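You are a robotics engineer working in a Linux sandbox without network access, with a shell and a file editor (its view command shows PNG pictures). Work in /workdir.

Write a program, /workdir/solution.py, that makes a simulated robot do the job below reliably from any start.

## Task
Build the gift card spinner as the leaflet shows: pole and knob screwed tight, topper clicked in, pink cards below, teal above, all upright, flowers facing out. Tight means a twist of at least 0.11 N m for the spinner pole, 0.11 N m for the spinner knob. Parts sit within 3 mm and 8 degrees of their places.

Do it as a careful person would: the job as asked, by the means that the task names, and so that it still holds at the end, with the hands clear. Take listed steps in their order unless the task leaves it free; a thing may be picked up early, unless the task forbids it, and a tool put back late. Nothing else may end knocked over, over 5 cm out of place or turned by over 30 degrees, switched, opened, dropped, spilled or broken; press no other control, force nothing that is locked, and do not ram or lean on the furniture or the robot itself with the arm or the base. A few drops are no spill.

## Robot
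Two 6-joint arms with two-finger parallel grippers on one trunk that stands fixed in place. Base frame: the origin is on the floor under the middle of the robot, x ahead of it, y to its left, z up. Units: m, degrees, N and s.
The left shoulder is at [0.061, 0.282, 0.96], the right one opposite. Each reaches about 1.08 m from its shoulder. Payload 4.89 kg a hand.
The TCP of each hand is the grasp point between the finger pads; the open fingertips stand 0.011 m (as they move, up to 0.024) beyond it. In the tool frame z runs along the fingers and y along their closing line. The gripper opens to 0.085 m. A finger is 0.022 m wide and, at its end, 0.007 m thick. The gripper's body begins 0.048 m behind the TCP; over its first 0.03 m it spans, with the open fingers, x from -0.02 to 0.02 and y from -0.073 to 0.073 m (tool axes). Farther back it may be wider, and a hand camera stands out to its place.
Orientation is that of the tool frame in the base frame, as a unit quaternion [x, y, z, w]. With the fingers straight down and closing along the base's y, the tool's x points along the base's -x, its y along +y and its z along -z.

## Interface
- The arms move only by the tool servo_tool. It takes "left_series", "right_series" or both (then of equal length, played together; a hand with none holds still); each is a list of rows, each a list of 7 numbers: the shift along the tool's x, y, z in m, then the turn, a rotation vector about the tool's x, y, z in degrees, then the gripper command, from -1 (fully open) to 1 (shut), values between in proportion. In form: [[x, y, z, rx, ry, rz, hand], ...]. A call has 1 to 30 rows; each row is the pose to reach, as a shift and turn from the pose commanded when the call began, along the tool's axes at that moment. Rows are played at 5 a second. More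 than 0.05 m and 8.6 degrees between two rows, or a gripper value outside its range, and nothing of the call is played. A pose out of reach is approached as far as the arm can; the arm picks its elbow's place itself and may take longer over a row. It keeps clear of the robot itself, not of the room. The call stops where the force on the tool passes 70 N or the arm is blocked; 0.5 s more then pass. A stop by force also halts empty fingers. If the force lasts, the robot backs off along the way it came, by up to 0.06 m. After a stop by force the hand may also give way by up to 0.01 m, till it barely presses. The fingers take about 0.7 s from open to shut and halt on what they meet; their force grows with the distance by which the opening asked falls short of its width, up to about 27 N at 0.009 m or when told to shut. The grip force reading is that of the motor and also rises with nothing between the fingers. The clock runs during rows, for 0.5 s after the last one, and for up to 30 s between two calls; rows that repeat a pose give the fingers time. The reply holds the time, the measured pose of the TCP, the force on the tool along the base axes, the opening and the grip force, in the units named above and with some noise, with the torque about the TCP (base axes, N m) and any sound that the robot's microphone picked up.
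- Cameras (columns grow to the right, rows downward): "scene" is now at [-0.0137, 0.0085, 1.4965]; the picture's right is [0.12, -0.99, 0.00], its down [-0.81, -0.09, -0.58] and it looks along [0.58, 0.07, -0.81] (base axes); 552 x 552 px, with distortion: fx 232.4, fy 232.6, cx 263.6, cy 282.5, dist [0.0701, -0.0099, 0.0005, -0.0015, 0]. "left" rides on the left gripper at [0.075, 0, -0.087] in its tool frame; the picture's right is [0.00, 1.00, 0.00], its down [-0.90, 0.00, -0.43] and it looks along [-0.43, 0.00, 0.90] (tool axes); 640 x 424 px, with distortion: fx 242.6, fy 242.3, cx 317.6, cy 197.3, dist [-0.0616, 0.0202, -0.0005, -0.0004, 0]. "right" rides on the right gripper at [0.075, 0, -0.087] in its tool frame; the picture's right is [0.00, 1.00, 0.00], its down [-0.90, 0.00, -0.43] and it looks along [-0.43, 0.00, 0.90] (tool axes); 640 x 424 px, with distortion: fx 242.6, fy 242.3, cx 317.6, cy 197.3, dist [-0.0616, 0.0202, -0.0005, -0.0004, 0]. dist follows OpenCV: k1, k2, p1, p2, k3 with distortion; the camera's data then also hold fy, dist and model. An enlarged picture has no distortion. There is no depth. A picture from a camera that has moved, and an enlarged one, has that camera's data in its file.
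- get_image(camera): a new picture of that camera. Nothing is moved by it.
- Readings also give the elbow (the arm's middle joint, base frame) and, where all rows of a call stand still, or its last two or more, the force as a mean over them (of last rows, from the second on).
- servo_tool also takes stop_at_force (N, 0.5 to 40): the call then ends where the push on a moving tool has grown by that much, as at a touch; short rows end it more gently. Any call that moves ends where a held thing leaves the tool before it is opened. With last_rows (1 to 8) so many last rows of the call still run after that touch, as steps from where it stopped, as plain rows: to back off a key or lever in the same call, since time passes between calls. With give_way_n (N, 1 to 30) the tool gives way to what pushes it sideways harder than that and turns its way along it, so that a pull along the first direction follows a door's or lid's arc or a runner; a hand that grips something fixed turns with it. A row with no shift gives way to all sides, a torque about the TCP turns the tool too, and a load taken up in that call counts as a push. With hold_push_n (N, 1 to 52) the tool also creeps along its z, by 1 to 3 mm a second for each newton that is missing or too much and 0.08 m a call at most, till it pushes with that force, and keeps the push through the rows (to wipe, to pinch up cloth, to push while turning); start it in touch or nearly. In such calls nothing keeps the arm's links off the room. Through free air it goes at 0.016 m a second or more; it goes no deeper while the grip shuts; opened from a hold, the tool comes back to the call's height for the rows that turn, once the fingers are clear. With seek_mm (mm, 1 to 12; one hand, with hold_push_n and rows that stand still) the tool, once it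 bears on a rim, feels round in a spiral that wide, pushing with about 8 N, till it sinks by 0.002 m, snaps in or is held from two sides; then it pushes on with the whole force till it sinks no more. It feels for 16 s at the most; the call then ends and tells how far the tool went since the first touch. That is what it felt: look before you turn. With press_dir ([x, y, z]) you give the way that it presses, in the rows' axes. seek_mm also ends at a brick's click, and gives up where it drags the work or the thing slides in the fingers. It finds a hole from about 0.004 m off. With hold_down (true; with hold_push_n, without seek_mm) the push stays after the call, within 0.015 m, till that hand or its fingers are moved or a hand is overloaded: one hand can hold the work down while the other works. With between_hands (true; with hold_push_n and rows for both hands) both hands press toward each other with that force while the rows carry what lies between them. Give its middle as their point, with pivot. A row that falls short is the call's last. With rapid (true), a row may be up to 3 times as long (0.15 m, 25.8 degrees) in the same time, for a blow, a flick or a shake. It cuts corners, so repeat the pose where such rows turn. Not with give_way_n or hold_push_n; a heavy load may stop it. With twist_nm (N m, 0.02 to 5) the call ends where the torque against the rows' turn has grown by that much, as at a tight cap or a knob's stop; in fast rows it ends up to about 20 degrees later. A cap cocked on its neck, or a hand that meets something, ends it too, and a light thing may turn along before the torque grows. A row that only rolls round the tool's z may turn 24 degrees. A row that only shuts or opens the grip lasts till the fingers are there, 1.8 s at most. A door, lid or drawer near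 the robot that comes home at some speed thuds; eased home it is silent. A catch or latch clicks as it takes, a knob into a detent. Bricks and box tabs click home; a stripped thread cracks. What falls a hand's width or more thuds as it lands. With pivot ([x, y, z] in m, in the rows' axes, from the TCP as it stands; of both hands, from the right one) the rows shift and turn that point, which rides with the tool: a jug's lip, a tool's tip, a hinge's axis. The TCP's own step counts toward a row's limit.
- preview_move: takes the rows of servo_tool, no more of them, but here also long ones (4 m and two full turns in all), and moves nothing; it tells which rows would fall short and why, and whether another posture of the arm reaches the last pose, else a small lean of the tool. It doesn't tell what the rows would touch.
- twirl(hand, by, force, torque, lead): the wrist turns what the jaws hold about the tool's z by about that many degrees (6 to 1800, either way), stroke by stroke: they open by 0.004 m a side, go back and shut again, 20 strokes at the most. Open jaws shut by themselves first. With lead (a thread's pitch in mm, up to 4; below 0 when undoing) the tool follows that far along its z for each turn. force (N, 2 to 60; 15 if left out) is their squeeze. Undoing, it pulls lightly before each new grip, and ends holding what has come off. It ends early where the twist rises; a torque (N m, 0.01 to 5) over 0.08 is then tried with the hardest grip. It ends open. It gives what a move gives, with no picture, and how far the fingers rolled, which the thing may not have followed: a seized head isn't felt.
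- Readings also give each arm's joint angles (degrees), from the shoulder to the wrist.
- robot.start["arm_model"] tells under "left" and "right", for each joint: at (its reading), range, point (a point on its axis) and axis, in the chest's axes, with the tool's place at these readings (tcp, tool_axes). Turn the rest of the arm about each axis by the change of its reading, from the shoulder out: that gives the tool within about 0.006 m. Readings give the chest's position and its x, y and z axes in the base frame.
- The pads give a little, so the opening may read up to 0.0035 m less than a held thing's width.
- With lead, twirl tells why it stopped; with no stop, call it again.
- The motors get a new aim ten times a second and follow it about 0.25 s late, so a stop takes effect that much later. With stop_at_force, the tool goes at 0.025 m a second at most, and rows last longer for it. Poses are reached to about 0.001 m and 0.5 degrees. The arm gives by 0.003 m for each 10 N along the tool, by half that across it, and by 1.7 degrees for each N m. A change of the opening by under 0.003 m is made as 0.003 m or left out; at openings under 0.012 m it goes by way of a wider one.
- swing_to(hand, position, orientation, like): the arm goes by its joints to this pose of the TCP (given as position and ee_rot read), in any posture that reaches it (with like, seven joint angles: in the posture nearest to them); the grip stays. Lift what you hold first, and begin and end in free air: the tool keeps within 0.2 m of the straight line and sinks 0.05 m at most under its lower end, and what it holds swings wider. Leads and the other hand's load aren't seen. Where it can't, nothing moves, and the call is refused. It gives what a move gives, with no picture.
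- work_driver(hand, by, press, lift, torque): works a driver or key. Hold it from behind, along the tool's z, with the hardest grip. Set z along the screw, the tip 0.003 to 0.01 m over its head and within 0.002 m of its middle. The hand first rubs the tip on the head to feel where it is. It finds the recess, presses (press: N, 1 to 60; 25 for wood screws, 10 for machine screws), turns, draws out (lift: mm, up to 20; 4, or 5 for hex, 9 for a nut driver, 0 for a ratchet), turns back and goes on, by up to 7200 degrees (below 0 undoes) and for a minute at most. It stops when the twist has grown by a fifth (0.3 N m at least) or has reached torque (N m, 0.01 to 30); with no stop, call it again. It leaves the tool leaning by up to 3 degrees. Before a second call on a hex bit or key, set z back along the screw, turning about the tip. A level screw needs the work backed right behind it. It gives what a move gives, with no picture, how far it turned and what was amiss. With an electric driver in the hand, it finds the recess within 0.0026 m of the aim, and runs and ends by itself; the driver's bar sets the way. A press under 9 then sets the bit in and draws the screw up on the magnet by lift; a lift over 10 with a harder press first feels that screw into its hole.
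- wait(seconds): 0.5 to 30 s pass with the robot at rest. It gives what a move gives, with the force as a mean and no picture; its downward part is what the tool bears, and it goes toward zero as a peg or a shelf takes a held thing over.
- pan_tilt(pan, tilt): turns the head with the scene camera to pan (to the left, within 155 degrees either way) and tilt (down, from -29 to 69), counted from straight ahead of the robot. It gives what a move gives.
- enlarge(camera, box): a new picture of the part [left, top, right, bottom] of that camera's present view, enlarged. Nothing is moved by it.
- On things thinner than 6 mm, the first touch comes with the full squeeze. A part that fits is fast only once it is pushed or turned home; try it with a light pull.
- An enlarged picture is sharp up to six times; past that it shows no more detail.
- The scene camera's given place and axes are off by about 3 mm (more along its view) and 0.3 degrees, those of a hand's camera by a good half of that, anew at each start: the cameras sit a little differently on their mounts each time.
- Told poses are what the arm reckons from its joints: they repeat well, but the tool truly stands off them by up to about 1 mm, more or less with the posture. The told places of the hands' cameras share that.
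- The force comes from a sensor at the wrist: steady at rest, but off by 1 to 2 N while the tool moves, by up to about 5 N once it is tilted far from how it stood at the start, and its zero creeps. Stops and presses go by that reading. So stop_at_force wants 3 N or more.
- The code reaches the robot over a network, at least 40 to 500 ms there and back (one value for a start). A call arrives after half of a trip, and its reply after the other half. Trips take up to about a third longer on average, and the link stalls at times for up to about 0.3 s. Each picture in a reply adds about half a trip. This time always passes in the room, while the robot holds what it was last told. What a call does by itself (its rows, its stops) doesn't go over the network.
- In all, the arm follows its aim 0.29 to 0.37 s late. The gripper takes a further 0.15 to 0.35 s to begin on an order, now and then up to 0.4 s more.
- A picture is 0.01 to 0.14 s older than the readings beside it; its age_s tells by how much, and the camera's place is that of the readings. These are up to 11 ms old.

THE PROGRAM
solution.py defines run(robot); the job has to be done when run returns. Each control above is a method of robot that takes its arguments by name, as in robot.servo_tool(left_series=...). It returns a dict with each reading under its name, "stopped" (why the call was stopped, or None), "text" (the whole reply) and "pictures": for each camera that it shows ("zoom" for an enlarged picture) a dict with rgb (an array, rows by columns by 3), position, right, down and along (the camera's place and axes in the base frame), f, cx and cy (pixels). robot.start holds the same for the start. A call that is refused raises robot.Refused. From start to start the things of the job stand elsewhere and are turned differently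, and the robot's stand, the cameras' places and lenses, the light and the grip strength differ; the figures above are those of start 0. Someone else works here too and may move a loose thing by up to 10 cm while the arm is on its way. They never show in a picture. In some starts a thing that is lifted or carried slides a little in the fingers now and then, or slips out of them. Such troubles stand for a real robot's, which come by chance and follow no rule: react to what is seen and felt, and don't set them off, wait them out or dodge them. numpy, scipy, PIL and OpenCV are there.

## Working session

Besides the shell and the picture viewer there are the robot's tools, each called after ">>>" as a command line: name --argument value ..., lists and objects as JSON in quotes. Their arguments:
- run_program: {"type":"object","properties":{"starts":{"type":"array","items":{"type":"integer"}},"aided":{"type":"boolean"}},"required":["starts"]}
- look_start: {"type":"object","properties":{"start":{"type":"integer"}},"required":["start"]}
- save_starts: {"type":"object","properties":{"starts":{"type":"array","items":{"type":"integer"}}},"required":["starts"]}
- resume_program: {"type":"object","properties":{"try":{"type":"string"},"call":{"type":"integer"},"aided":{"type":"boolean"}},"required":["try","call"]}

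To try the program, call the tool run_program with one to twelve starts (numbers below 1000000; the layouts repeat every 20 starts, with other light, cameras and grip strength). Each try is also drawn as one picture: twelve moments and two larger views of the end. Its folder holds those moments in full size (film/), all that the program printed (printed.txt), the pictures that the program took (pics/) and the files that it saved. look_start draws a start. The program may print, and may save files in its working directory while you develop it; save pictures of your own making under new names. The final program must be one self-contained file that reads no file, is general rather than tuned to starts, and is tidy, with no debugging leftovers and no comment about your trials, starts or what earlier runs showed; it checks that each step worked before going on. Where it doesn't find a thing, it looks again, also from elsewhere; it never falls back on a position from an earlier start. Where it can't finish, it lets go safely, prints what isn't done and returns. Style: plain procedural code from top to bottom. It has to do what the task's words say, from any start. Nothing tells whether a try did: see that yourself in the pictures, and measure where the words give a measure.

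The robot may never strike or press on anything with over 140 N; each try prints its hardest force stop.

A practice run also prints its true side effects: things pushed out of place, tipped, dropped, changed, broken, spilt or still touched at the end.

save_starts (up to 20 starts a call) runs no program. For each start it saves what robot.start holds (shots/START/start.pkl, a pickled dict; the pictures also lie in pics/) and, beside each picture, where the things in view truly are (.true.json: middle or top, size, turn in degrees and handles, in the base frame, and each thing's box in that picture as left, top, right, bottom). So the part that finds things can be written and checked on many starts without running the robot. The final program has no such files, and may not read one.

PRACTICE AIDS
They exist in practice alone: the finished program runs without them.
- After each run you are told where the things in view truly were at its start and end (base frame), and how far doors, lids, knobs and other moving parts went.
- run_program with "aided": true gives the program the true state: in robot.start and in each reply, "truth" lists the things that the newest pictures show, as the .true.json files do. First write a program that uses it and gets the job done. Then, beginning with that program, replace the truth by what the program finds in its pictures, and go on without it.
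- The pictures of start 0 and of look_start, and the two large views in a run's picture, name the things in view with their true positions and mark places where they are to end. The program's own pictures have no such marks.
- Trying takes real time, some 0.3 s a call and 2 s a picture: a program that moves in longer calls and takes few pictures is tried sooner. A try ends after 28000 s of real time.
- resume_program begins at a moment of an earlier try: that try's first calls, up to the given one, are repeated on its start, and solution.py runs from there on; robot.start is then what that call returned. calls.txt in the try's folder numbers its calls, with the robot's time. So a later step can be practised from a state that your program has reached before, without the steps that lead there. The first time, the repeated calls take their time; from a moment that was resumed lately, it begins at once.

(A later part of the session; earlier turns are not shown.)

>>> run_program --starts '[77,81,83,85,87,88,89,90,92,93,94,96]' --aided true

```text
start 77: the program ran to its end; ended at 1159 s after 422 calls; force stops 0; side effects: none; picture: runs/021_start77/film.png
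truly, at the start (base frame, m): spinner foot middle [0.767, 0.015, 0.777], turned -15.0 degrees; bearing ring middle [0.746, -0.153, 0.746], turned -138.0 degrees; card carousel middle [0.571, 0.178, 0.757], turned 4.0 degrees; gift card pack middle [0.687, 0.334, 0.786], turned -85.0 degrees; gift card pack middle [0.778, 0.342, 0.786], turned -85.0 degrees; gift card pack middle [0.603, -0.359, 0.786], turned -89.0 degrees; gift card pack middle [0.649, -0.358, 0.786], turned -89.0 degrees; card carousel middle [0.591, -0.105, 0.757], turned -176.0 degrees; gift card pack middle [0.733, 0.338, 0.786], turned -85.0 degrees; gift card pack middle [0.824, 0.346, 0.786], turned -85.0 degrees; gift card pack middle [0.557, -0.36, 0.786], turned -89.0 degrees; gift card pack middle [0.695, -0.358, 0.786], turned -89.0 degrees; spinner pole middle [0.65, -0.239, 0.803], turned -53.0 degrees; spinner knob middle [0.59, 0.348, 0.754], turned 68.0 degrees; price topper middle [0.565, -0.455, 0.746], turned -90.0 degrees; slotted card holder middle [0.756, 0.34, 0.752], turned -85.0 degrees
truly, at the end (base frame, m): spinner foot middle [0.737, -0.003, 0.777], turned -15.0 degrees; bearing ring middle [0.737, -0.003, 0.762], turned -108.0 degrees; card carousel middle [0.737, -0.003, 0.9], turned -59.0 degrees; gift card pack middle [0.781, 0.024, 0.81], turned 121.0 degrees; gift card pack middle [0.711, 0.042, 0.81], turned -149.0 degrees; gift card pack middle [0.763, -0.047, 0.81], turned 30.0 degrees; gift card pack middle [0.692, -0.03, 0.81], turned -60.0 degrees; card carousel middle [0.737, -0.003, 0.785], turned -149.0 degrees; gift card pack middle [0.782, 0.024, 0.925], turned 121.0 degrees; gift card pack middle [0.71, 0.041, 0.925], turned -148.0 degrees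; gift card pack middle [0.766, -0.047, 0.925], turned 31.0 degrees; gift card pack middle [0.693, -0.031, 0.925], turned -59.0 degrees; spinner pole middle [0.737, -0.003, 0.866], turned -18.0 degrees; spinner knob middle [0.737, -0.003, 0.936], turned -111.0 degrees; price topper middle [0.737, -0.003, 0.968], turned 120.0 degrees; slotted card holder middle [0.626, -0.359, 0.752], turned -89.0 degrees
Setback: the right hand was stopped: stopped in row 5 (right hand): the held thing left the tool; the commanded pose is now the measured one
The spinner is built.

start 81: the program ran to its end; ended at 1097 s after 404 calls; force stops 0; side effects: none; picture: runs/021_start81/film.png
truly, at the start (base frame, m): spinner foot middle [0.833, 0.112, 0.777], turned -103.0 degrees; bearing ring middle [0.551, 0.21, 0.746], turned -149.0 degrees; card carousel middle [0.684, 0.322, 0.757], turned 71.0 degrees; gift card pack middle [0.621, 0.47, 0.786], turned -73.0 degrees; gift card pack middle [0.71, 0.497, 0.786], turned -73.0 degrees; gift card pack middle [0.771, -0.241, 0.786], turned -56.0 degrees; gift card pack middle [0.809, -0.215, 0.786], turned -56.0 degrees; card carousel middle [0.647, 0.079, 0.757], turned -63.0 degrees; gift card pack middle [0.666, 0.484, 0.786], turned -73.0 degrees; gift card pack middle [0.754, 0.51, 0.786], turned -73.0 degrees; gift card pack middle [0.732, -0.266, 0.786], turned -56.0 degrees; gift card pack middle [0.847, -0.19, 0.786], turned -56.0 degrees; spinner pole middle [0.775, -0.01, 0.803], turned -64.0 degrees; spinner knob middle [0.66, 0.199, 0.754], turned -131.0 degrees; price topper middle [0.594, -0.066, 0.746], turned 69.0 degrees; slotted card holder middle [0.79, -0.228, 0.752], turned -56.0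 degrees
truly, at the end (base frame, m): spinner foot middle [0.684, 0.079, 0.777], turned -138.0 degrees; bearing ring middle [0.684, 0.079, 0.762], turned 177.0 degrees; card carousel middle [0.684, 0.079, 0.785], turned 88.0 degrees; gift card pack middle [0.685, 0.13, 0.81], turned 178.0 degrees; gift card pack middle [0.632, 0.081, 0.81], turned -92.0 degrees; gift card pack middle [0.683, 0.027, 0.81], turned -2.0 degrees; gift card pack middle [0.735, 0.077, 0.81], turned 88.0 degrees; card carousel middle [0.684, 0.079, 0.9], turned -89.0 degrees; gift card pack middle [0.736, 0.08, 0.925], turned 91.0 degrees; gift card pack middle [0.684, 0.131, 0.925], turned -179.0 degrees; gift card pack middle [0.632, 0.078, 0.925], turned -90.0 degrees; gift card pack middle [0.686, 0.028, 0.925], turned 1.0 degrees; spinner pole middle [0.684, 0.079, 0.867], turned -63.0 degrees; spinner knob middle [0.684, 0.079, 0.936], turned 154.0 degrees; price topper middle [0.684, 0.079, 0.968], turned 91.0 degrees; slotted card holder middle [0.688, 0.49, 0.752], turned -73.0 degrees
Setback: the topper does not go in
The spinner is built.

start 83: the program ran to its end; ended at 1234 s after 443 calls; force stops 0; side effects: none; picture: runs/021_start83/film.png
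truly, at the start (base frame, m): spinner foot middle [0.873, -0.062, 0.777], turned -3.0 degrees; bearing ring middle [0.954, 0.201, 0.746], turned -4.0 degrees; card carousel middle [0.757, 0.14, 0.757], turned 113.0 degrees; gift card pack middle [0.725, 0.343, 0.786], turned -80.0 degrees; gift card pack middle [0.816, 0.359, 0.786], turned -80.0 degrees; gift card pack middle [0.755, -0.357, 0.786], turned -107.0 degrees; gift card pack middle [0.799, -0.37, 0.786], turned -107.0 degrees; card carousel middle [0.669, -0.052, 0.757], turned 146.0 degrees; gift card pack middle [0.77, 0.351, 0.786], turned -80.0 degrees; gift card pack middle [0.861, 0.367, 0.786], turned -80.0 degrees; gift card pack middle [0.711, -0.343, 0.786], turned -107.0 degrees; gift card pack middle [0.843, -0.384, 0.786], turned -107.0 degrees; spinner pole middle [0.766, -0.204, 0.803], turned -97.0 degrees; spinner knob middle [0.612, 0.363, 0.754], turned 25.0 degrees; price topper middle [0.615, -0.312, 0.746], turned 161.0 degrees; slotted card holder middle [0.793, 0.355, 0.752], turned -80.0 degrees
truly, at the end (base frame, m): spinner foot middle [0.729, -0.012, 0.777], turned -19.0 degrees; bearing ring middle [0.729, -0.012, 0.762], turned -52.0 degrees; card carousel middle [0.73, -0.012, 0.9], turned 12.0 degrees; gift card pack middle [0.78, 0.0, 0.81], turned 104.0 degrees; gift card pack middle [0.717, 0.038, 0.81], turned -166.0 degrees; gift card pack middle [0.679, -0.024, 0.81], turned -76.0 degrees; gift card pack middle [0.741, -0.063, 0.81], turned 12.0 degrees; card carousel middle [0.729, -0.012, 0.785], turned 104.0 degrees; gift card pack middle [0.781, -0.003, 0.925], turned 101.0 degrees; gift card pack middle [0.719, 0.038, 0.925], turned -168.0 degrees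; gift card pack middle [0.741, -0.064, 0.925], turned 12.0 degrees; gift card pack middle [0.679, -0.023, 0.925], turned -78.0 degrees; spinner pole middle [0.729, -0.012, 0.867], turned -79.0 degrees; spinner knob middle [0.729, -0.012, 0.936], turned 22.0 degrees; price topper middle [0.729, -0.012, 0.968], turned 101.0 degrees
Setback: the foot is not where it was
The spinner is built.

start 85: the program ran to its end; ended at 1121 s after 397 calls; force stops 0; side effects: none; picture: runs/021_start85/film.png
truly, at the start (base frame, m): spinner foot middle [0.577, -0.114, 0.777], turned -1.0 degrees; bearing ring middle [0.773, 0.211, 0.746], turned -94.0 degrees; card carousel middle [0.628, 0.101, 0.757], turned -74.0 degrees; gift card pack middle [0.57, 0.265, 0.786], turned -59.0 degrees; gift card pack middle [0.649, 0.312, 0.786], turned -59.0 degrees; gift card pack middle [0.714, -0.47, 0.786], turned -63.0 degrees; gift card pack middle [0.755, -0.449, 0.786], turned -63.0 degrees; card carousel middle [0.596, -0.299, 0.757], turned -87.0 degrees; gift card pack middle [0.61, 0.289, 0.786], turned -59.0 degrees; gift card pack middle [0.689, 0.336, 0.786], turned -59.0 degrees; gift card pack middle [0.674, -0.491, 0.786], turned -63.0 degrees; gift card pack middle [0.796, -0.427, 0.786], turned -63.0 degrees; spinner pole middle [0.692, -0.288, 0.803], turned -117.0 degrees; spinner knob middle [0.728, -0.223, 0.754], turned -13.0 degrees; price topper middle [0.835, -0.199, 0.746], turned -108.0 degrees; slotted card holder middle [0.63, 0.301, 0.752], turned -59.0 degrees
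truly, at the end (base frame, m): spinner foot middle [0.577, -0.113, 0.777], turned -1.0 degrees; bearing ring middle [0.577, -0.113, 0.762], turned -125.0 degrees; card carousel middle [0.576, -0.113, 0.9], turned -61.0 degrees; gift card pack middle [0.621, -0.087, 0.81], turned 119.0 degrees; gift card pack middle [0.552, -0.067, 0.81], turned -151.0 degrees; gift card pack middle [0.532, -0.139, 0.81], turned -61.0 degrees; gift card pack middle [0.602, -0.158, 0.81], turned 29.0 degrees; card carousel middle [0.577, -0.113, 0.785], turned -61.0 degrees; gift card pack middle [0.621, -0.087, 0.925], turned 120.0 degrees; gift card pack middle [0.551, -0.068, 0.925], turned -150.0 degrees; gift card pack middle [0.531, -0.138, 0.925], turned -61.0 degrees; gift card pack middle [0.602, -0.158, 0.925], turned 29.0 degrees; spinner pole middle [0.577, -0.113, 0.866], turned -84.0 degrees; spinner knob middle [0.577, -0.113, 0.936], turned -29.0 degrees; price topper middle [0.577, -0.113, 0.968], turned 119.0 degrees; slotted card holder middle [0.63, 0.301, 0.752], turned -59.0 degrees
The spinner is built.

start 87: the program ran to its end; ended at 1693 s after 535 calls; force stops 0; side effects: none; picture: runs/021_start87/film.png
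truly, at the start (base frame, m): spinner foot middle [0.685, -0.021, 0.777], turned -16.0 degrees; bearing ring middle [0.958, 0.168, 0.746], turned 115.0 degrees; card carousel middle [0.855, 0.154, 0.757], turned -86.0 degrees; gift card pack middle [0.576, 0.308, 0.786], turned -67.0 degrees; gift card pack middle [0.661, 0.345, 0.786], turned -67.0 degrees; gift card pack middle [0.628, -0.381, 0.786], turned -103.0 degrees; gift card pack middle [0.672, -0.391, 0.786], turned -103.0 degrees; card carousel middle [0.618, -0.202, 0.757], turned -82.0 degrees; gift card pack middle [0.619, 0.327, 0.786], turned -67.0 degrees; gift card pack middle [0.703, 0.363, 0.786], turned -67.0 degrees; gift card pack middle [0.583, -0.37, 0.786], turned -103.0 degrees; gift card pack middle [0.717, -0.402, 0.786], turned -103.0 degrees; spinner pole middle [0.719, -0.232, 0.803], turned -62.0 degrees; spinner knob middle [0.552, 0.005, 0.754], turned 46.0 degrees; price topper middle [0.805, -0.346, 0.746], turned 129.0 degrees; slotted card holder middle [0.64, 0.336, 0.752], turned -67.0 degrees
truly, at the end (base frame, m): spinner foot middle [0.685, -0.021, 0.777], turned -16.0 degrees; bearing ring middle [0.685, -0.021, 0.762], turned 53.0 degrees; card carousel middle [0.686, -0.021, 0.9], turned -151.0 degrees; gift card pack middle [0.729, 0.007, 0.81], turned 122.0 degrees; gift card pack middle [0.658, 0.023, 0.81], turned -148.0 degrees; gift card pack middle [0.641, -0.048, 0.81], turned -58.0 degrees; gift card pack middle [0.712, -0.065, 0.81], turned 31.0 degrees; card carousel middle [0.685, -0.021, 0.785], turned -58.0 degrees; gift card pack middle [0.732, 0.004, 0.925], turned 119.0 degrees; gift card pack middle [0.662, 0.024, 0.925], turned -151.0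 degrees; gift card pack middle [0.64, -0.046, 0.925], turned -60.0 degrees; gift card pack middle [0.712, -0.066, 0.925], turned 29.0 degrees; spinner pole middle [0.685, -0.021, 0.866], turned -30.0 degrees; spinner knob middle [0.685, -0.021, 0.936], turned 152.0 degrees; price topper middle [0.685, -0.021, 0.968], turned 119.0 degrees; slotted card holder middle [0.65, -0.386, 0.752], turned -103.0 degrees
Setback: the left hand was stopped: stopped in row 4 (left hand): the held thing left the tool; the commanded pose is now the measured one
Setback: the right hand was stopped: stopped in row 6 (right hand): the held thing left the tool; the commanded pose is now the measured one
Setback: the right hand was stopped: stopped in row 20 (right hand): the held thing left the tool; the commanded pose is now the measured one
The spinner is built.

start 88: the program ran to its end; ended at 1122 s after 401 calls; force stops 0; side effects: none; picture: runs/021_start88/film.png
truly, at the start (base frame, m): spinner foot middle [0.715, 0.02, 0.777], turned -69.0 degrees; bearing ring middle [0.52, 0.047, 0.746], turned 127.0 degrees; card carousel middle [0.574, 0.217, 0.757], turned -176.0 degrees; gift card pack middle [0.567, 0.434, 0.786], turned -118.0 degrees; gift card pack middle [0.648, 0.39, 0.786], turned -118.0 degrees; gift card pack middle [0.684, -0.323, 0.786], turned -109.0 degrees; gift card pack middle [0.728, -0.337, 0.786], turned -109.0 degrees; card carousel middle [0.553, -0.173, 0.757], turned -22.0 degrees; gift card pack middle [0.607, 0.412, 0.786], turned -118.0 degrees; gift card pack middle [0.688, 0.368, 0.786], turned -118.0 degrees; gift card pack middle [0.641, -0.308, 0.786], turned -109.0 degrees; gift card pack middle [0.772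, -0.352, 0.786], turned -109.0 degrees; spinner pole middle [0.787, -0.115, 0.803], turned -86.0 degrees; spinner knob middle [0.847, 0.153, 0.754], turned 15.0 degrees; price topper middle [0.52, -0.367, 0.746], turned 72.0 degrees; slotted card holder middle [0.628, 0.401, 0.752], turned -118.0 degrees
truly, at the end (base frame, m): spinner foot middle [0.715, 0.02, 0.777], turned -70.0 degrees; bearing ring middle [0.715, 0.02, 0.762], turned 126.0 degrees; card carousel middle [0.715, 0.02, 0.785], turned 120.0 degrees; gift card pack middle [0.761, 0.046, 0.81], turned 120.0 degrees; gift card pack middle [0.69, 0.065, 0.81], turned -150.0 degrees; gift card pack middle [0.671, -0.006, 0.81], turned -60.0 degrees; gift card pack middle [0.742, -0.024, 0.81], turned 30.0 degrees; card carousel middle [0.715, 0.021, 0.9], turned 27.0 degrees; gift card pack middle [0.762, 0.045, 0.925], turned 117.0 degrees; gift card pack middle [0.691, 0.067, 0.925], turned -152.0 degrees; gift card pack middle [0.669, -0.002, 0.925], turned -63.0 degrees; gift card pack middle [0.739, -0.025, 0.925], turned 27.0 degrees; spinner pole middle [0.715, 0.02, 0.866], turned -55.0 degrees; spinner knob middle [0.715, 0.02, 0.936], turned 51.0 degrees; price topper middle [0.715, 0.02, 0.968], turned 117.0 degrees; slotted card holder middle [0.628, 0.401, 0.752], turned -118.0 degrees
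Setback: the ring is not where it was
The spinner is built.

start 89: the program ran to its end; ended at 1076 s after 373 calls; force stops 0; side effects: none; picture: runs/021_start89/film.png
truly, at the start (base frame, m): spinner foot middle [0.767, -0.037, 0.777], turned 39.0 degrees; bearing ring middle [0.695, 0.17, 0.746], turned -22.0 degrees; card carousel middle [0.568, 0.084, 0.757], turned 176.0 degrees; gift card pack middle [0.55, 0.249, 0.786], turned -74.0 degrees; gift card pack middle [0.639, 0.273, 0.786], turned -74.0 degrees; gift card pack middle [0.659, -0.461, 0.786], turned -97.0 degrees; gift card pack middle [0.704, -0.466, 0.786], turned -97.0 degrees; card carousel middle [0.567, -0.237, 0.757], turned -88.0 degrees; gift card pack middle [0.594, 0.261, 0.786], turned -74.0 degrees; gift card pack middle [0.683, 0.286, 0.786], turned -74.0 degrees; gift card pack middle [0.613, -0.455, 0.786], turned -97.0 degrees; gift card pack middle [0.75, -0.472, 0.786], turned -97.0 degrees; spinner pole middle [0.774, -0.175, 0.803], turned -84.0 degrees; spinner knob middle [0.747, 0.113, 0.754], turned -145.0 degrees; price topper middle [0.695, -0.29, 0.746], turned -158.0 degrees; slotted card holder middle [0.616, 0.267, 0.752], turned -74.0 degrees
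truly, at the end (base frame, m): spinner foot middle [0.728, -0.012, 0.777], turned 39.0 degrees; bearing ring middle [0.728, -0.013, 0.762], turned -53.0 degrees; card carousel middle [0.728, -0.012, 0.9], turned -157.0 degrees; gift card pack middle [0.773, 0.013, 0.81], turned 118.0 degrees; gift card pack middle [0.703, 0.033, 0.81], turned -151.0 degrees; gift card pack middle [0.753, -0.057, 0.81], turned 28.0 degrees; gift card pack middle [0.682, -0.036, 0.81], turned -61.0 degrees; card carousel middle [0.728, -0.012, 0.785], turned -61.0 degrees; gift card pack middle [0.775, 0.009, 0.925], turned 113.0 degrees; gift card pack middle [0.707, 0.035, 0.925], turned -157.0 degrees; gift card pack middle [0.68, -0.032, 0.925], turned -67.0 degrees; gift card pack middle [0.749, -0.06, 0.925], turned 24.0 degrees; spinner pole middle [0.728, -0.012, 0.866], turned -55.0 degrees; spinner knob middle [0.728, -0.012, 0.936], turned 175.0 degrees; price topper middle [0.728, -0.012, 0.968], turned 114.0 degrees; slotted card holder middle [0.682, -0.463, 0.752], turned -97.0 degrees
The spinner is built.

start 90: the program ran to its end; ended at 1209 s after 441 calls; force stops 0; side effects: none; picture: runs/021_start90/film.png
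truly, at the start (base frame, m): spinner foot middle [0.892, 0.086, 0.777], turned 86.0 degrees; bearing ring middle [0.997, 0.324, 0.746], turned -159.0 degrees; card carousel middle [0.718, 0.089, 0.757], turned 75.0 degrees; gift card pack middle [0.74, 0.303, 0.786], turned -101.0 degrees; gift card pack middle [0.831, 0.286, 0.786], turned -101.0 degrees; gift card pack middle [0.713, -0.391, 0.786], turned -112.0 degrees; gift card pack middle [0.755, -0.409, 0.786], turned -112.0 degrees; card carousel middle [0.768, -0.102, 0.757], turned 54.0 degrees; gift card pack middle [0.786, 0.295, 0.786], turned -101.0 degrees; gift card pack middle [0.876, 0.278, 0.786], turned -101.0 degrees; gift card pack middle [0.67, -0.374, 0.786], turned -112.0 degrees; gift card pack middle [0.798, -0.426, 0.786], turned -112.0 degrees; spinner pole middle [0.896, -0.088, 0.803], turned -111.0 degrees; spinner knob middle [0.671, 0.239, 0.754], turned -49.0 degrees; price topper middle [0.949, -0.169, 0.746], turned -159.0 degrees; slotted card holder middle [0.808, 0.291, 0.752], turned -101.0 degrees
truly, at the end (base frame, m): spinner foot middle [0.71, 0.042, 0.777], turned 86.0 degrees; bearing ring middle [0.711, 0.042, 0.762], turned -158.0 degrees; card carousel middle [0.71, 0.042, 0.785], turned 119.0 degrees; gift card pack middle [0.756, 0.067, 0.81], turned 119.0 degrees; gift card pack middle [0.686, 0.087, 0.81], turned -151.0 degrees; gift card pack middle [0.666, 0.016, 0.81], turned -61.0 degrees; gift card pack middle [0.735, -0.003, 0.81], turned 29.0 degrees; card carousel middle [0.71, 0.042, 0.9], turned 28.0 degrees; gift card pack middle [0.756, 0.067, 0.925], turned 119.0 degrees; gift card pack middle [0.687, 0.088, 0.925], turned -152.0 degrees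; gift card pack middle [0.665, 0.017, 0.925], turned -62.0 degrees; gift card pack middle [0.736, -0.003, 0.925], turned 28.0 degrees; spinner pole middle [0.71, 0.042, 0.866], turned -112.0 degrees; spinner knob middle [0.71, 0.042, 0.936], turned -150.0 degrees; price topper middle [0.71, 0.042, 0.968], turned 118.0 degrees
The spinner is built.

start 92: the program ran to its end; ended at 1099 s after 398 calls; force stops 0; side effects: none; picture: runs/021_start92/film.png
truly, at the start (base frame, m): spinner foot middle [0.69, -0.046, 0.777], turned 86.0 degrees; bearing ring middle [0.845, -0.012, 0.746], turned 36.0 degrees; card carousel middle [0.653, 0.13, 0.757], turned 172.0 degrees; gift card pack middle [0.784, 0.288, 0.786], turned -124.0 degrees; gift card pack middle [0.86, 0.236, 0.786], turned -124.0 degrees; gift card pack middle [0.682, -0.457, 0.786], turned -66.0 degrees; gift card pack middle [0.724, -0.438, 0.786], turned -66.0 degrees; card carousel middle [0.727, -0.276, 0.757], turned -82.0 degrees; gift card pack middle [0.822, 0.262, 0.786], turned -124.0 degrees; gift card pack middle [0.898, 0.211, 0.786], turned -124.0 degrees; gift card pack middle [0.64, -0.476, 0.786], turned -66.0 degrees; gift card pack middle [0.766, -0.419, 0.786], turned -66.0 degrees; spinner pole middle [0.941, -0.157, 0.803], turned -106.0 degrees; spinner knob middle [0.927, 0.033, 0.754], turned -129.0 degrees; price topper middle [0.868, -0.097, 0.746], turned 24.0 degrees; slotted card holder middle [0.841, 0.249, 0.752], turned -124.0 degrees
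truly, at the end (base frame, m): spinner foot middle [0.689, -0.046, 0.777], turned 85.0 degrees; bearing ring middle [0.69, -0.046, 0.762], turned 6.0 degrees; card carousel middle [0.689, -0.046, 0.9], turned 115.0 degrees; gift card pack middle [0.735, -0.022, 0.81], turned 117.0 degrees; gift card pack middle [0.714, -0.091, 0.81], turned 27.0 degrees; gift card pack middle [0.666, 0.0, 0.81], turned -152.0 degrees; gift card pack middle [0.644, -0.071, 0.81], turned -62.0 degrees; card carousel middle [0.689, -0.046, 0.785], turned -62.0 degrees; gift card pack middle [0.737, -0.024, 0.925], turned 114.0 degrees; gift card pack middle [0.711, -0.093, 0.925], turned 24.0 degrees; gift card pack middle [0.669, 0.002, 0.925], turned -156.0 degrees; gift card pack middle [0.642, -0.067, 0.925], turned -65.0 degrees; spinner pole middle [0.689, -0.046, 0.866], turned -77.0 degrees; spinner knob middle [0.689, -0.046, 0.936], turned -141.0 degrees; price topper middle [0.689, -0.046, 0.968], turned 113.0 degrees; slotted card holder middle [0.703, -0.448, 0.752], turned -66.0 degrees
The spinner is built.

start 93: the program ran to its end; ended at 1255 s after 464 calls; force stops 0; side effects: none; picture: runs/021_start93/film.png
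truly, at the start (base frame, m): spinner foot middle [0.802, 0.099, 0.777], turned 172.0 degrees; bearing ring middle [0.626, 0.079, 0.746], turned -81.0 degrees; card carousel middle [0.566, 0.193, 0.757], turned 159.0 degrees; gift card pack middle [0.674, 0.365, 0.786], turned -61.0 degrees; gift card pack middle [0.755, 0.409, 0.786], turned -61.0 degrees; gift card pack middle [0.673, -0.259, 0.786], turned -91.0 degrees; gift card pack middle [0.719, -0.259, 0.786], turned -91.0 degrees; card carousel middle [0.669, -0.113, 0.757], turned -25.0 degrees; gift card pack middle [0.714, 0.387, 0.786], turned -61.0 degrees; gift card pack middle [0.795, 0.432, 0.786], turned -61.0 degrees; gift card pack middle [0.627, -0.258, 0.786], turned -91.0 degrees; gift card pack middle [0.765, -0.26, 0.786], turned -91.0 degrees; spinner pole middle [0.883, -0.026, 0.803], turned -68.0 degrees; spinner knob middle [0.873, 0.409, 0.754], turned 161.0 degrees; price topper middle [0.678, -0.39, 0.746], turned 62.0 degrees; slotted card holder middle [0.735, 0.398, 0.752], turned -61.0 degrees
truly, at the end (base frame, m): spinner foot middle [0.71, 0.032, 0.777], turned 153.0 degrees; bearing ring middle [0.71, 0.032, 0.762], turned -71.0 degrees; card carousel middle [0.71, 0.033, 0.785], turned 101.0 degrees; gift card pack middle [0.761, 0.043, 0.81], turned 101.0 degrees; gift card pack middle [0.7, 0.083, 0.81], turned -169.0 degrees; gift card pack middle [0.72, -0.018, 0.81], turned 11.0 degrees; gift card pack middle [0.66, 0.023, 0.81], turned -79.0 degrees; card carousel middle [0.71, 0.033, 0.9], turned -75.0 degrees; gift card pack middle [0.76, 0.046, 0.925], turned 105.0 degrees; gift card pack middle [0.698, 0.083, 0.925], turned -165.0 degrees; gift card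 pack middle [0.66, 0.019, 0.925], turned -75.0 degrees; gift card pack middle [0.724, -0.018, 0.925], turned 15.0 degrees; spinner pole middle [0.71, 0.032, 0.867], turned -114.0 degrees; spinner knob middle [0.71, 0.032, 0.936], turned 153.0 degrees; price topper middle [0.71, 0.032, 0.968], turned 104.0 degrees
Setback: the foot is not where it was
The spinner is built.

start 94: the program ran to its end; ended at 1257 s after 396 calls; force stops 0; side effects: none; picture: runs/021_start94/film.png
truly, at the start (base frame, m): spinner foot middle [0.69, -0.03, 0.777], turned -90.0 degrees; bearing ring middle [0.865, 0.051, 0.746], turned 156.0 degrees; card carousel middle [0.54, -0.008, 0.757], turned -1.0 degrees; gift card pack middle [0.536, 0.301, 0.786], turned -66.0 degrees; gift card pack middle [0.621, 0.338, 0.786], turned -66.0 degrees; gift card pack middle [0.586, -0.376, 0.786], turned -52.0 degrees; gift card pack middle [0.622, -0.347, 0.786], turned -52.0 degrees; card carousel middle [0.601, -0.196, 0.757], turned 174.0 degrees; gift card pack middle [0.578, 0.32, 0.786], turned -66.0 degrees; gift card pack middle [0.663, 0.357, 0.786], turned -66.0 degrees; gift card pack middle [0.55, -0.404, 0.786], turned -52.0 degrees; gift card pack middle [0.658, -0.319, 0.786], turned -52.0 degrees; spinner pole middle [0.764, -0.188, 0.803], turned -72.0 degrees; spinner knob middle [0.742, 0.136, 0.754], turned 176.0 degrees; price topper middle [0.826, -0.102, 0.746], turned 36.0 degrees; slotted card holder middle [0.6, 0.329, 0.752], turned -66.0 degrees
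truly, at the end (base frame, m): spinner foot middle [0.69, -0.03, 0.777], turned -90.0 degrees; bearing ring middle [0.69, -0.03, 0.762], turned 156.0 degrees; card carousel middle [0.69, -0.029, 0.9], turned 30.0 degrees; gift card pack middle [0.735, -0.004, 0.81], turned 119.0 degrees; gift card pack middle [0.664, 0.016, 0.81], turned -150.0 degrees; gift card pack middle [0.716, -0.075, 0.81], turned 29.0 degrees; gift card pack middle [0.645, -0.055, 0.81], turned -61.0 degrees; card carousel middle [0.69, -0.03, 0.785], turned -151.0 degrees; gift card pack middle [0.735, -0.002, 0.925], turned 120.0 degrees; gift card pack middle [0.664, 0.016, 0.925], turned -150.0 degrees; gift card pack middle [0.716, -0.075, 0.925], turned 30.0 degrees; gift card pack middle [0.645, -0.055, 0.925], turned -60.0 degrees; spinner pole middle [0.69, -0.03, 0.866], turned -41.0 degrees; spinner knob middle [0.69, -0.03, 0.936], turned 162.0 degrees; price topper middle [0.69, -0.03, 0.968], turned 118.0 degrees; slotted card holder middle [0.604, -0.362, 0.752], turned -52.0 degrees
The spinner is built.

start 96: the program ran to its end; ended at 1217 s after 421 calls; force stops 0; side effects: none; picture: runs/021_start96/film.png
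truly, at the start (base frame, m): spinner foot middle [0.77, 0.001, 0.777], turned -18.0 degrees; bearing ring middle [0.611, -0.076, 0.746], turned 7.0 degrees; card carousel middle [0.566, 0.065, 0.757], turned 24.0 degrees; gift card pack middle [0.547, 0.338, 0.786], turned -103.0 degrees; gift card pack middle [0.636, 0.318, 0.786], turned -103.0 degrees; gift card pack middle [0.674, -0.362, 0.786], turned -93.0 degrees; gift card pack middle [0.719, -0.364, 0.786], turned -93.0 degrees; card carousel middle [0.569, -0.196, 0.757], turned -51.0 degrees; gift card pack middle [0.592, 0.328, 0.786], turned -103.0 degrees; gift card pack middle [0.681, 0.308, 0.786], turned -103.0 degrees; gift card pack middle [0.628, -0.359, 0.786], turned -93.0 degrees; gift card pack middle [0.765, -0.367, 0.786], turned -93.0 degrees; spinner pole middle [0.697, -0.183, 0.803], turned -115.0 degrees; spinner knob middle [0.902, 0.161, 0.754], turned 96.0 degrees; price topper middle [0.546, -0.445, 0.746], turned -159.0 degrees; slotted card holder middle [0.696, -0.363, 0.752], turned -93.0 degrees
truly, at the end (base frame, m): spinner foot middle [0.72, -0.021, 0.777], turned -16.0 degrees; bearing ring middle [0.72, -0.021, 0.762], turned -24.0 degrees; card carousel middle [0.72, -0.021, 0.9], turned 30.0 degrees; gift card pack middle [0.764, 0.006, 0.81], turned 121.0 degrees; gift card pack middle [0.692, 0.024, 0.81], turned -148.0 degrees; gift card pack middle [0.746, -0.065, 0.81], turned 31.0 degrees; gift card pack middle [0.675, -0.047, 0.81], turned -59.0 degrees; card carousel middle [0.719, -0.021, 0.785], turned -59.0 degrees; gift card pack middle [0.764, 0.006, 0.925], turned 121.0 degrees; gift card pack middle [0.693, 0.025, 0.925], turned -150.0 degrees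; gift card pack middle [0.675, -0.048, 0.925], turned -60.0 degrees; gift card pack middle [0.746, -0.066, 0.925], turned 30.0 degrees; spinner pole middle [0.72, -0.021, 0.866], turned -85.0 degrees; spinner knob middle [0.72, -0.021, 0.936], turned 141.0 degrees; price topper middle [0.72, -0.021, 0.968], turned 120.0 degrees; slotted card holder middle [0.614, 0.323, 0.752], turned -103.0 degrees
Setback: the foot is not where it was
The spinner is built.
```

```bash
cd /workdir && ls runs/021_start81 | grep -v '^v[0-9]\|^s[0-9]' && grep -n -B14 -A22 "TROUBLE" runs/021_start81/log.txt | cut -c1-220
```

```text
calls.txt
film
film.png
fits.jsonl
log.txt
pics
printed.txt
solution.py
434-[378 1045s]   fit built foot+13 v378 (0.6862 0.0793 0.7402 x-30.0 t0.0/0) d [1.4 -0.9 0.2] 0.0deg mark 0.52 true[-2.2 -0.3 -3.2] t0
435-[378 1045s]   fit built carousel+4 v378 (0.6862 0.0793 0.8832 x0.7 t0.0/0) d [0.0 -0.0 0.0] 0.1deg mark 0.55 true[-2.2 -0.3 -0.2] t0
436-[378 1045s]   fit built foot+13 v378 (0.6863 0.0792 0.7402 x-30.0 t0.0/0) d [0.1 -0.0 0.0] 0.0deg mark 0.53 true[-2.3 -0.2 -3.2] t0
437-[380 1051s]    reply servo_tool ['stopped in row 6 (right hand): TOUCH'] 
438-[380 1051s]   play {'stop_at_force': 4} off [-0.4 0.0 15.5] F [1.1, -1.2, -0.6] M [0.08, 0.14, 0.12]
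439-[381 1052s]    reply servo_tool ['stopped in row 4 (right hand): TOUCH'] 
440-[381 1052s]   play {'stop_at_force': 8} off [0.2 -0.2 15.0] F [2.4, -1.2, -1.8] M [0.09, 0.09, 0.11]
441-[382 1052s]   fit held topper v382 (0.6868 0.0791 0.9560 x-2.2 t0.5/157) d [0.2 -0.3 -0.0] 2.9deg mark 0.23 true[-0.6 -0.2 -3.7] t2
442-[382 1052s]   fit held topper v382 (0.6871 0.0794 0.9532 x3.7 t0.4/179) d [2.0 -0.0 2.2] 2.9deg mark 0.50 true[-0.9 -0.4 -0.9] t2
443-[382 1052s]   fit held topper v382 (0.6871 0.0791 0.9532 x2.2 t0.5/143) d [0.0 -0.3 -0.0] 1.5deg mark 0.51 true[-0.9 -0.2 -0.9] t2
444-[382 1052s]   fit held topper v382 (0.6832 0.0793 0.9416 x6.5 t0.4/179) d [2.2 -0.0 -3.0] 5.7deg mark 0.23 true[3.0 -0.3 10.7] t2
445-[382 1052s]   fit held topper v382 (0.6833 0.0794 0.9417 x9.4 t0.8/-116) d [-0.1 0.1 -0.0] 3.1deg mark 0.24 true[2.9 -0.0 10.6] t2
446-[382 1052s]   fit held topper v382 (0.6864 0.0793 0.9532 x3.7 t0.6/9) d [2.5 -0.0 1.7] 3.1deg mark 0.50 true[-0.7 -0.4 -0.9] t2
447-[382 1052s]   fit held topper v382 (0.6864 0.0790 0.9532 x1.9 t0.7/33) d [0.0 -0.3 -0.0] 1.8deg mark 0.51 true[-0.7 -0.2 -0.9] t2
448:[382 1052s] TROUBLE next_step the topper does not go in
449-[384 1057s] CARRY topper held right (0.6681 0.0788 1.0022 y1.8 p46.7) -> SPINNER (0.6677 0.0791 0.9892 y0.3 p46.3) cost 5.4
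450-[386 1059s]   fit held topper v386 (0.6867 0.0789 0.9663 x0.3 t0.4/81) d [0.0 -0.0 -0.0] 0.4deg mark 0.49 true[-0.7 -0.1 -1.0] t2
451-[386 1059s]   fit held topper v386 (0.6867 0.0789 0.9663 x0.6 t0.4/80) d [0.0 -0.0 -0.0] 0.1deg mark 0.49 true[-0.7 -0.1 -1.0] t2
452-[386 1059s]   fit held topper v386 (0.6867 0.0789 0.9663 x0.3 t0.4/81) d [0.0 -0.0 -0.0] 0.3deg mark 0.49 true[-0.7 -0.1 -1.0] t2
453-[386 1059s]   fit held topper v386 (0.6896 0.0790 0.9598 x0.1 t0.4/80) d [-8.1 0.0 -3.7] 0.6deg mark 0.25 true[-3.6 -0.2 5.5] t2
454-[386 1059s]   fit held topper v386 (0.6896 0.0792 0.9598 x2.2 t0.2/-69) d [-0.0 0.1 -0.0] 2.1deg mark 0.26 true[-3.6 -0.1 5.5] t2
455-[386 1059s]   fit held topper v386 (0.6853 0.0789 0.9663 x0.5 t2.4/9) d [1.0 0.0 -0.9] 2.3deg mark 0.50 true[-0.5 -0.1 -0.9] t2
456-[386 1059s]   fit held topper v386 (0.6853 0.0789 0.9663 x0.1 t2.4/10) d [-0.0 -0.0 -0.0] 0.4deg mark 0.50 true[-0.5 -0.1 -0.9] t2
457-[387 1059s]   fit built foot+13 v387 (0.6863 0.0789 0.7404 x-30.0 t0.0/0) d [0.0 -0.4 0.4] 0.0deg mark 0.51 true[-2.3 0.1 -3.4] t0
458-[387 1059s]   fit built carousel+4 v387 (0.6863 0.0789 0.8834 x0.7 t0.0/0) d [0.0 -0.0 0.0] 0.0deg mark 0.52 true[-2.3 0.1 -0.4] t0
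459-[387 1059s]   fit built foot+13 v387 (0.6864 0.0788 0.7404 x-30.0 t0.0/0) d [0.0 -0.0 -0.0] 0.0deg mark 0.51 true[-2.4 0.2 -3.4] t0
460-[389 1066s]    reply servo_tool ['stopped in row 10 (right hand): TOUCH'] 
461-[389 1066s]   play {'stop_at_force': 4} off [0.2 -0.4 1.6] F [1.5, -0.4, -0.3] M [0.04, -0.01, 0.03]
462-[392 1070s]   fit built foot+13 v392 (0.6860 0.0792 0.7400 x-30.0 t0.0/0) d [-0.3 0.4 -0.0] 0.0deg mark 0.48 true[-2.0 -0.2 -3.0] t0
463-[392 1070s]   fit built carousel+4 v392 (0.6860 0.0792 0.8830 x0.7 t0.0/0) d [0.0 -0.0 0.0] 0.0deg mark 0.51 true[-2.0 -0.2 0.0] t0
464-[392 1070s]   fit built foot+13 v392 (0.6863 0.0791 0.7407 x-30.0 t0.0/0) d [0.3 -0.1 0.7] 0.0deg mark 0.49 true[-2.3 -0.1 -3.7] t0
465-[393 1070s]   fit loose topper v393 (0.6849 0.0788 0.9426 x0.7 t0.0/0) d [-1.4 -0.3 2.6] 0.0deg mark 0.54 true[-0.9 0.2 -1.3] t0
466-[393 1070s]   fit loose topper v393 (0.6849 0.0788 0.9426 x0.7 t0.0/0) d [0.0 0.0 0.0] 0.0deg mark 0.54 true[-0.9 0.2 -1.3] t0
467-[393 1070s]   fit loose topper v393 (0.6849 0.0788 0.9426 x0.7 t0.0/0) d [0.0 0.0 -8.0] 0.0deg mark 0.54 true[-0.9 0.2 -1.3] t0
468-[396 1080s]    reply servo_tool ['stopped in row 10 (right hand): TOUCH'] 
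469-[396 1080s]   play {'stop_at_force': 5} off [0.1 0.0 6.9] F [-0.6, -0.6, 1.0] M [0.05, -0.08, 0.02]
470-[397 1083s]    reply servo_tool ['heard: snap'] 
```

```bash
cd /workdir && grep -n "TROUBLE\|STRAY\|DRAG\|CARRY" runs/021_start87/log.txt | cut -c1-230; for r in runs/021_start*; do echo $r $(grep -o "mark 0\.[0-3][0-9]!\?" $r/log.txt | sort | uniq -c | tr -s ' \n' ' ' | sed 's/mark //g') $(tail -1 $r/log.txt); done | cut -c1-250
```

```text
12:[36 83s] CARRY ring loose left (0.9577 0.1665 0.7668 y0.0 p10.0) -> table (0.7003 0.1690 0.7668 y-30.0 p10.0) cost 7.2
19:[47 138s] TROUBLE next_step the left hand was stopped: stopped in row 4 (left hand): the held thing left the tool; the commanded pose is now the measured one
38:[75 201s] CARRY ring loose left (0.9577 0.1679 0.7668 y0.0 p10.0) -> table (0.7003 0.1690 0.7668 y-30.0 p10.0) cost 7.2
53:[92 251s] CARRY ring loose left (0.7020 0.1680 0.7670 y-0.0 p0.0) -> SPINNER (0.6868 -0.0232 0.7830 y-30.0 p0.0) cost 4.4
86:[114 294s] CARRY carousel loose right (0.6187 -0.2034 0.7789 y8.2 p0.0) -> SPINNER (0.6861 -0.0223 0.8069 y30.0 p0.0) cost 2.1
93:[126 330s] TROUBLE next_step the right hand was stopped: stopped in row 6 (right hand): the held thing left the tool; the commanded pose is now the measured one
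111:[155 400s] CARRY carousel loose right (0.6191 -0.2074 0.7789 y7.4 p0.0) -> SPINNER (0.6868 -0.0231 0.8069 y30.0 p0.0) cost 2.1
132:[173 455s] CARRY pole loose right (0.7198 -0.2331 0.8259 y0.0 p0.0) -> SPINNER (0.6867 -0.0219 0.8889 y30.0 p0.0) cost 1.4
162:[201 631s] CARRY pink loose left (0.5771 0.3062 0.8214 y20.5 p10.0) -> SPINNER (0.7331 0.0036 0.8454 y-150.6 p10.0) cost 2.7
186:[222 684s] CARRY pink loose left (0.6616 0.3430 0.8214 y23.6 p10.0) -> SPINNER (0.6582 0.0230 0.8454 y-59.9 p10.0) cost 3.2
209:[241 729s] CARRY pink loose right (0.6275 -0.3817 0.8214 y-13.9 p10.0) -> SPINNER (0.6406 -0.0503 0.8454 y30.9 p10.0) cost 3.2
252:[267 788s] CARRY pink loose right (0.6720 -0.3925 0.8214 y-13.3 p10.0) -> SPINNER (0.7144 -0.0670 0.8454 y121.1 p10.0) cost 3.1
276:[285 829s] CARRY carousel loose left (0.8573 0.1524 0.7789 y3.8 p0.0) -> SPINNER (0.6859 -0.0214 0.9219 y-58.7 p0.0) cost 2.5
308:[308 892s] CARRY knob loose right (0.5568 0.0055 0.7667 y46.0 p10.0) -> table (0.5870 0.1174 0.7667 y60.0 p10.0) cost 23.4
312:[314 940s] CARRY knob loose left (0.5436 -0.0061 0.7651 y-134.0 p-50.0) -> table (0.5754 0.1196 0.7729 y-30.0 p40.0) cost 8.3
327:[334 1005s] CARRY knob loose left (0.5850 0.1140 0.7756 y-30.0 p0.0) -> SPINNER (0.6856 -0.0222 0.9536 y-30.0 p0.0) cost 2.2
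359:[361 1222s] CARRY teal loose left (0.6212 0.3246 0.8215 y23.6 p0.0) -> SPINNER (0.7315 0.0019 0.9605 y-150.8 p0.0) cost 2.0
383:[381 1270s] CARRY teal loose right (0.5842 -0.3713 0.8215 y-13.5 p0.0) -> SPINNER (0.7095 -0.0686 0.9605 y117.6 p0.0) cost 2.4
391:[393 1308s] TROUBLE next_step the right hand was stopped: stopped in row 20 (right hand): the held thing left the tool; the commanded pose is now the measured one
402:[422 1377s] CARRY teal loose right (0.7181 -0.4032 0.8215 y-13.4 p0.0) -> SPINNER (0.7106 -0.0682 0.9605 y117.4 p0.0) cost 2.4
426:[441 1429s] CARRY teal loose left (0.7049 0.3615 0.8215 y23.8 p0.0) -> SPINNER (0.6626 0.0242 0.9605 y-62.7 p0.0) cost 2.3
450:[462 1482s] CARRY teal loose right (0.6933 -0.1350 0.7626 y60.6 p10.0) -> table (0.6073 -0.2150 0.7626 y-60.0 p10.0) cost 24.3
454:[468 1522s] CARRY teal loose right (0.6927 -0.1337 0.7626 y60.5 p10.0) -> table (0.6703 -0.2240 0.7626 y-60.0 p10.0) cost 10.1
469:[483 1565s] CARRY teal loose right (0.6733 -0.2293 0.7635 y-60.0 p-40.0) -> SPINNER (0.6227 -0.0571 0.9578 y28.6 p50.0) cost 6.3
493:[502 1608s] CARRY topper loose right (0.8204 -0.3364 0.7640 y38.4 p-30.0) -> SPINNER (0.6695 -0.0319 0.9837 y29.0 p66.0) cost 13.2
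runs/021_start77 2 0.00! 1 0.30 2 0.31 2 0.34 5 0.35 5 0.36 2 0.37 5 0.38 2 0.39 [422 1159s] END built 15 real 1575
runs/021_start81 2 0.23 1 0.24 1 0.25 2 0.26 1 0.27 1 0.29 1 0.31 3 0.32 1 0.33 5 0.34 7 0.35 5 0.36 1 0.37 3 0.38 4 0.39 [404 1097s] END built 15 real 1535
runs/021_start83 1 0.13! 1 0.25! 2 0.27 2 0.30 1 0.32 4 0.33 1 0.35 8 0.37 3 0.38 3 0.39 [443 1234s] END built 15 real 1538
runs/021_start85 2 0.24 3 0.28 1 0.30 1 0.31 3 0.32 5 0.33 3 0.34 1 0.35 1 0.36 4 0.37 2 0.39 [397 1121s] END built 15 real 1524
runs/021_start87 2 0.00! 2 0.21 1 0.23 1 0.24 2 0.25 2 0.26 1 0.30 5 0.31 2 0.32 5 0.33 1 0.34 6 0.35 1 0.37 5 0.38 3 0.39 [535 1692s] END built 15 real 1999
runs/021_start88 1 0.11! 2 0.25 2 0.26 2 0.30 1 0.32 3 0.33 1 0.34 5 0.35 2 0.36 5 0.37 3 0.38 [401 1122s] END built 15 real 1548
runs/021_start89 2 0.00! 2 0.24 1 0.30! 3 0.31 2 0.32 3 0.33 5 0.34 2 0.35 2 0.36 3 0.37 3 0.38 1 0.39 [373 1076s] END built 15 real 1501
runs/021_start90 2 0.00! 2 0.22 1 0.23 1 0.24 3 0.25 2 0.27 1 0.30 2 0.31 2 0.32 1 0.33 2 0.34 1 0.35 5 0.36 3 0.37 5 0.38 5 0.39 [441 1209s] END built 15 real 1625
runs/021_start92 2 0.00! 1 0.27 1 0.28 3 0.29 5 0.30 1 0.31 3 0.33 3 0.34 3 0.35 4 0.36 3 0.37 3 0.38 2 0.39 [398 1099s] END built 15 real 1552
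runs/021_start93 1 0.12! 2 0.24 1 0.24! 3 0.30 2 0.31 10 0.34 5 0.35 1 0.36 2 0.37 5 0.38 3 0.39 [464 1255s] END built 15 real 1677
runs/021_start94 1 0.23 1 0.25 2 0.27 1 0.32 3 0.33 4 0.34 6 0.35 3 0.36 2 0.37 3 0.38 [396 1257s] END built 15 real 1656
runs/021_start96 2 0.00! 1 0.11! 2 0.27 6 0.34 4 0.35 3 0.36 2 0.37 3 0.38 [421 1217s] END built 15 real 1584
```

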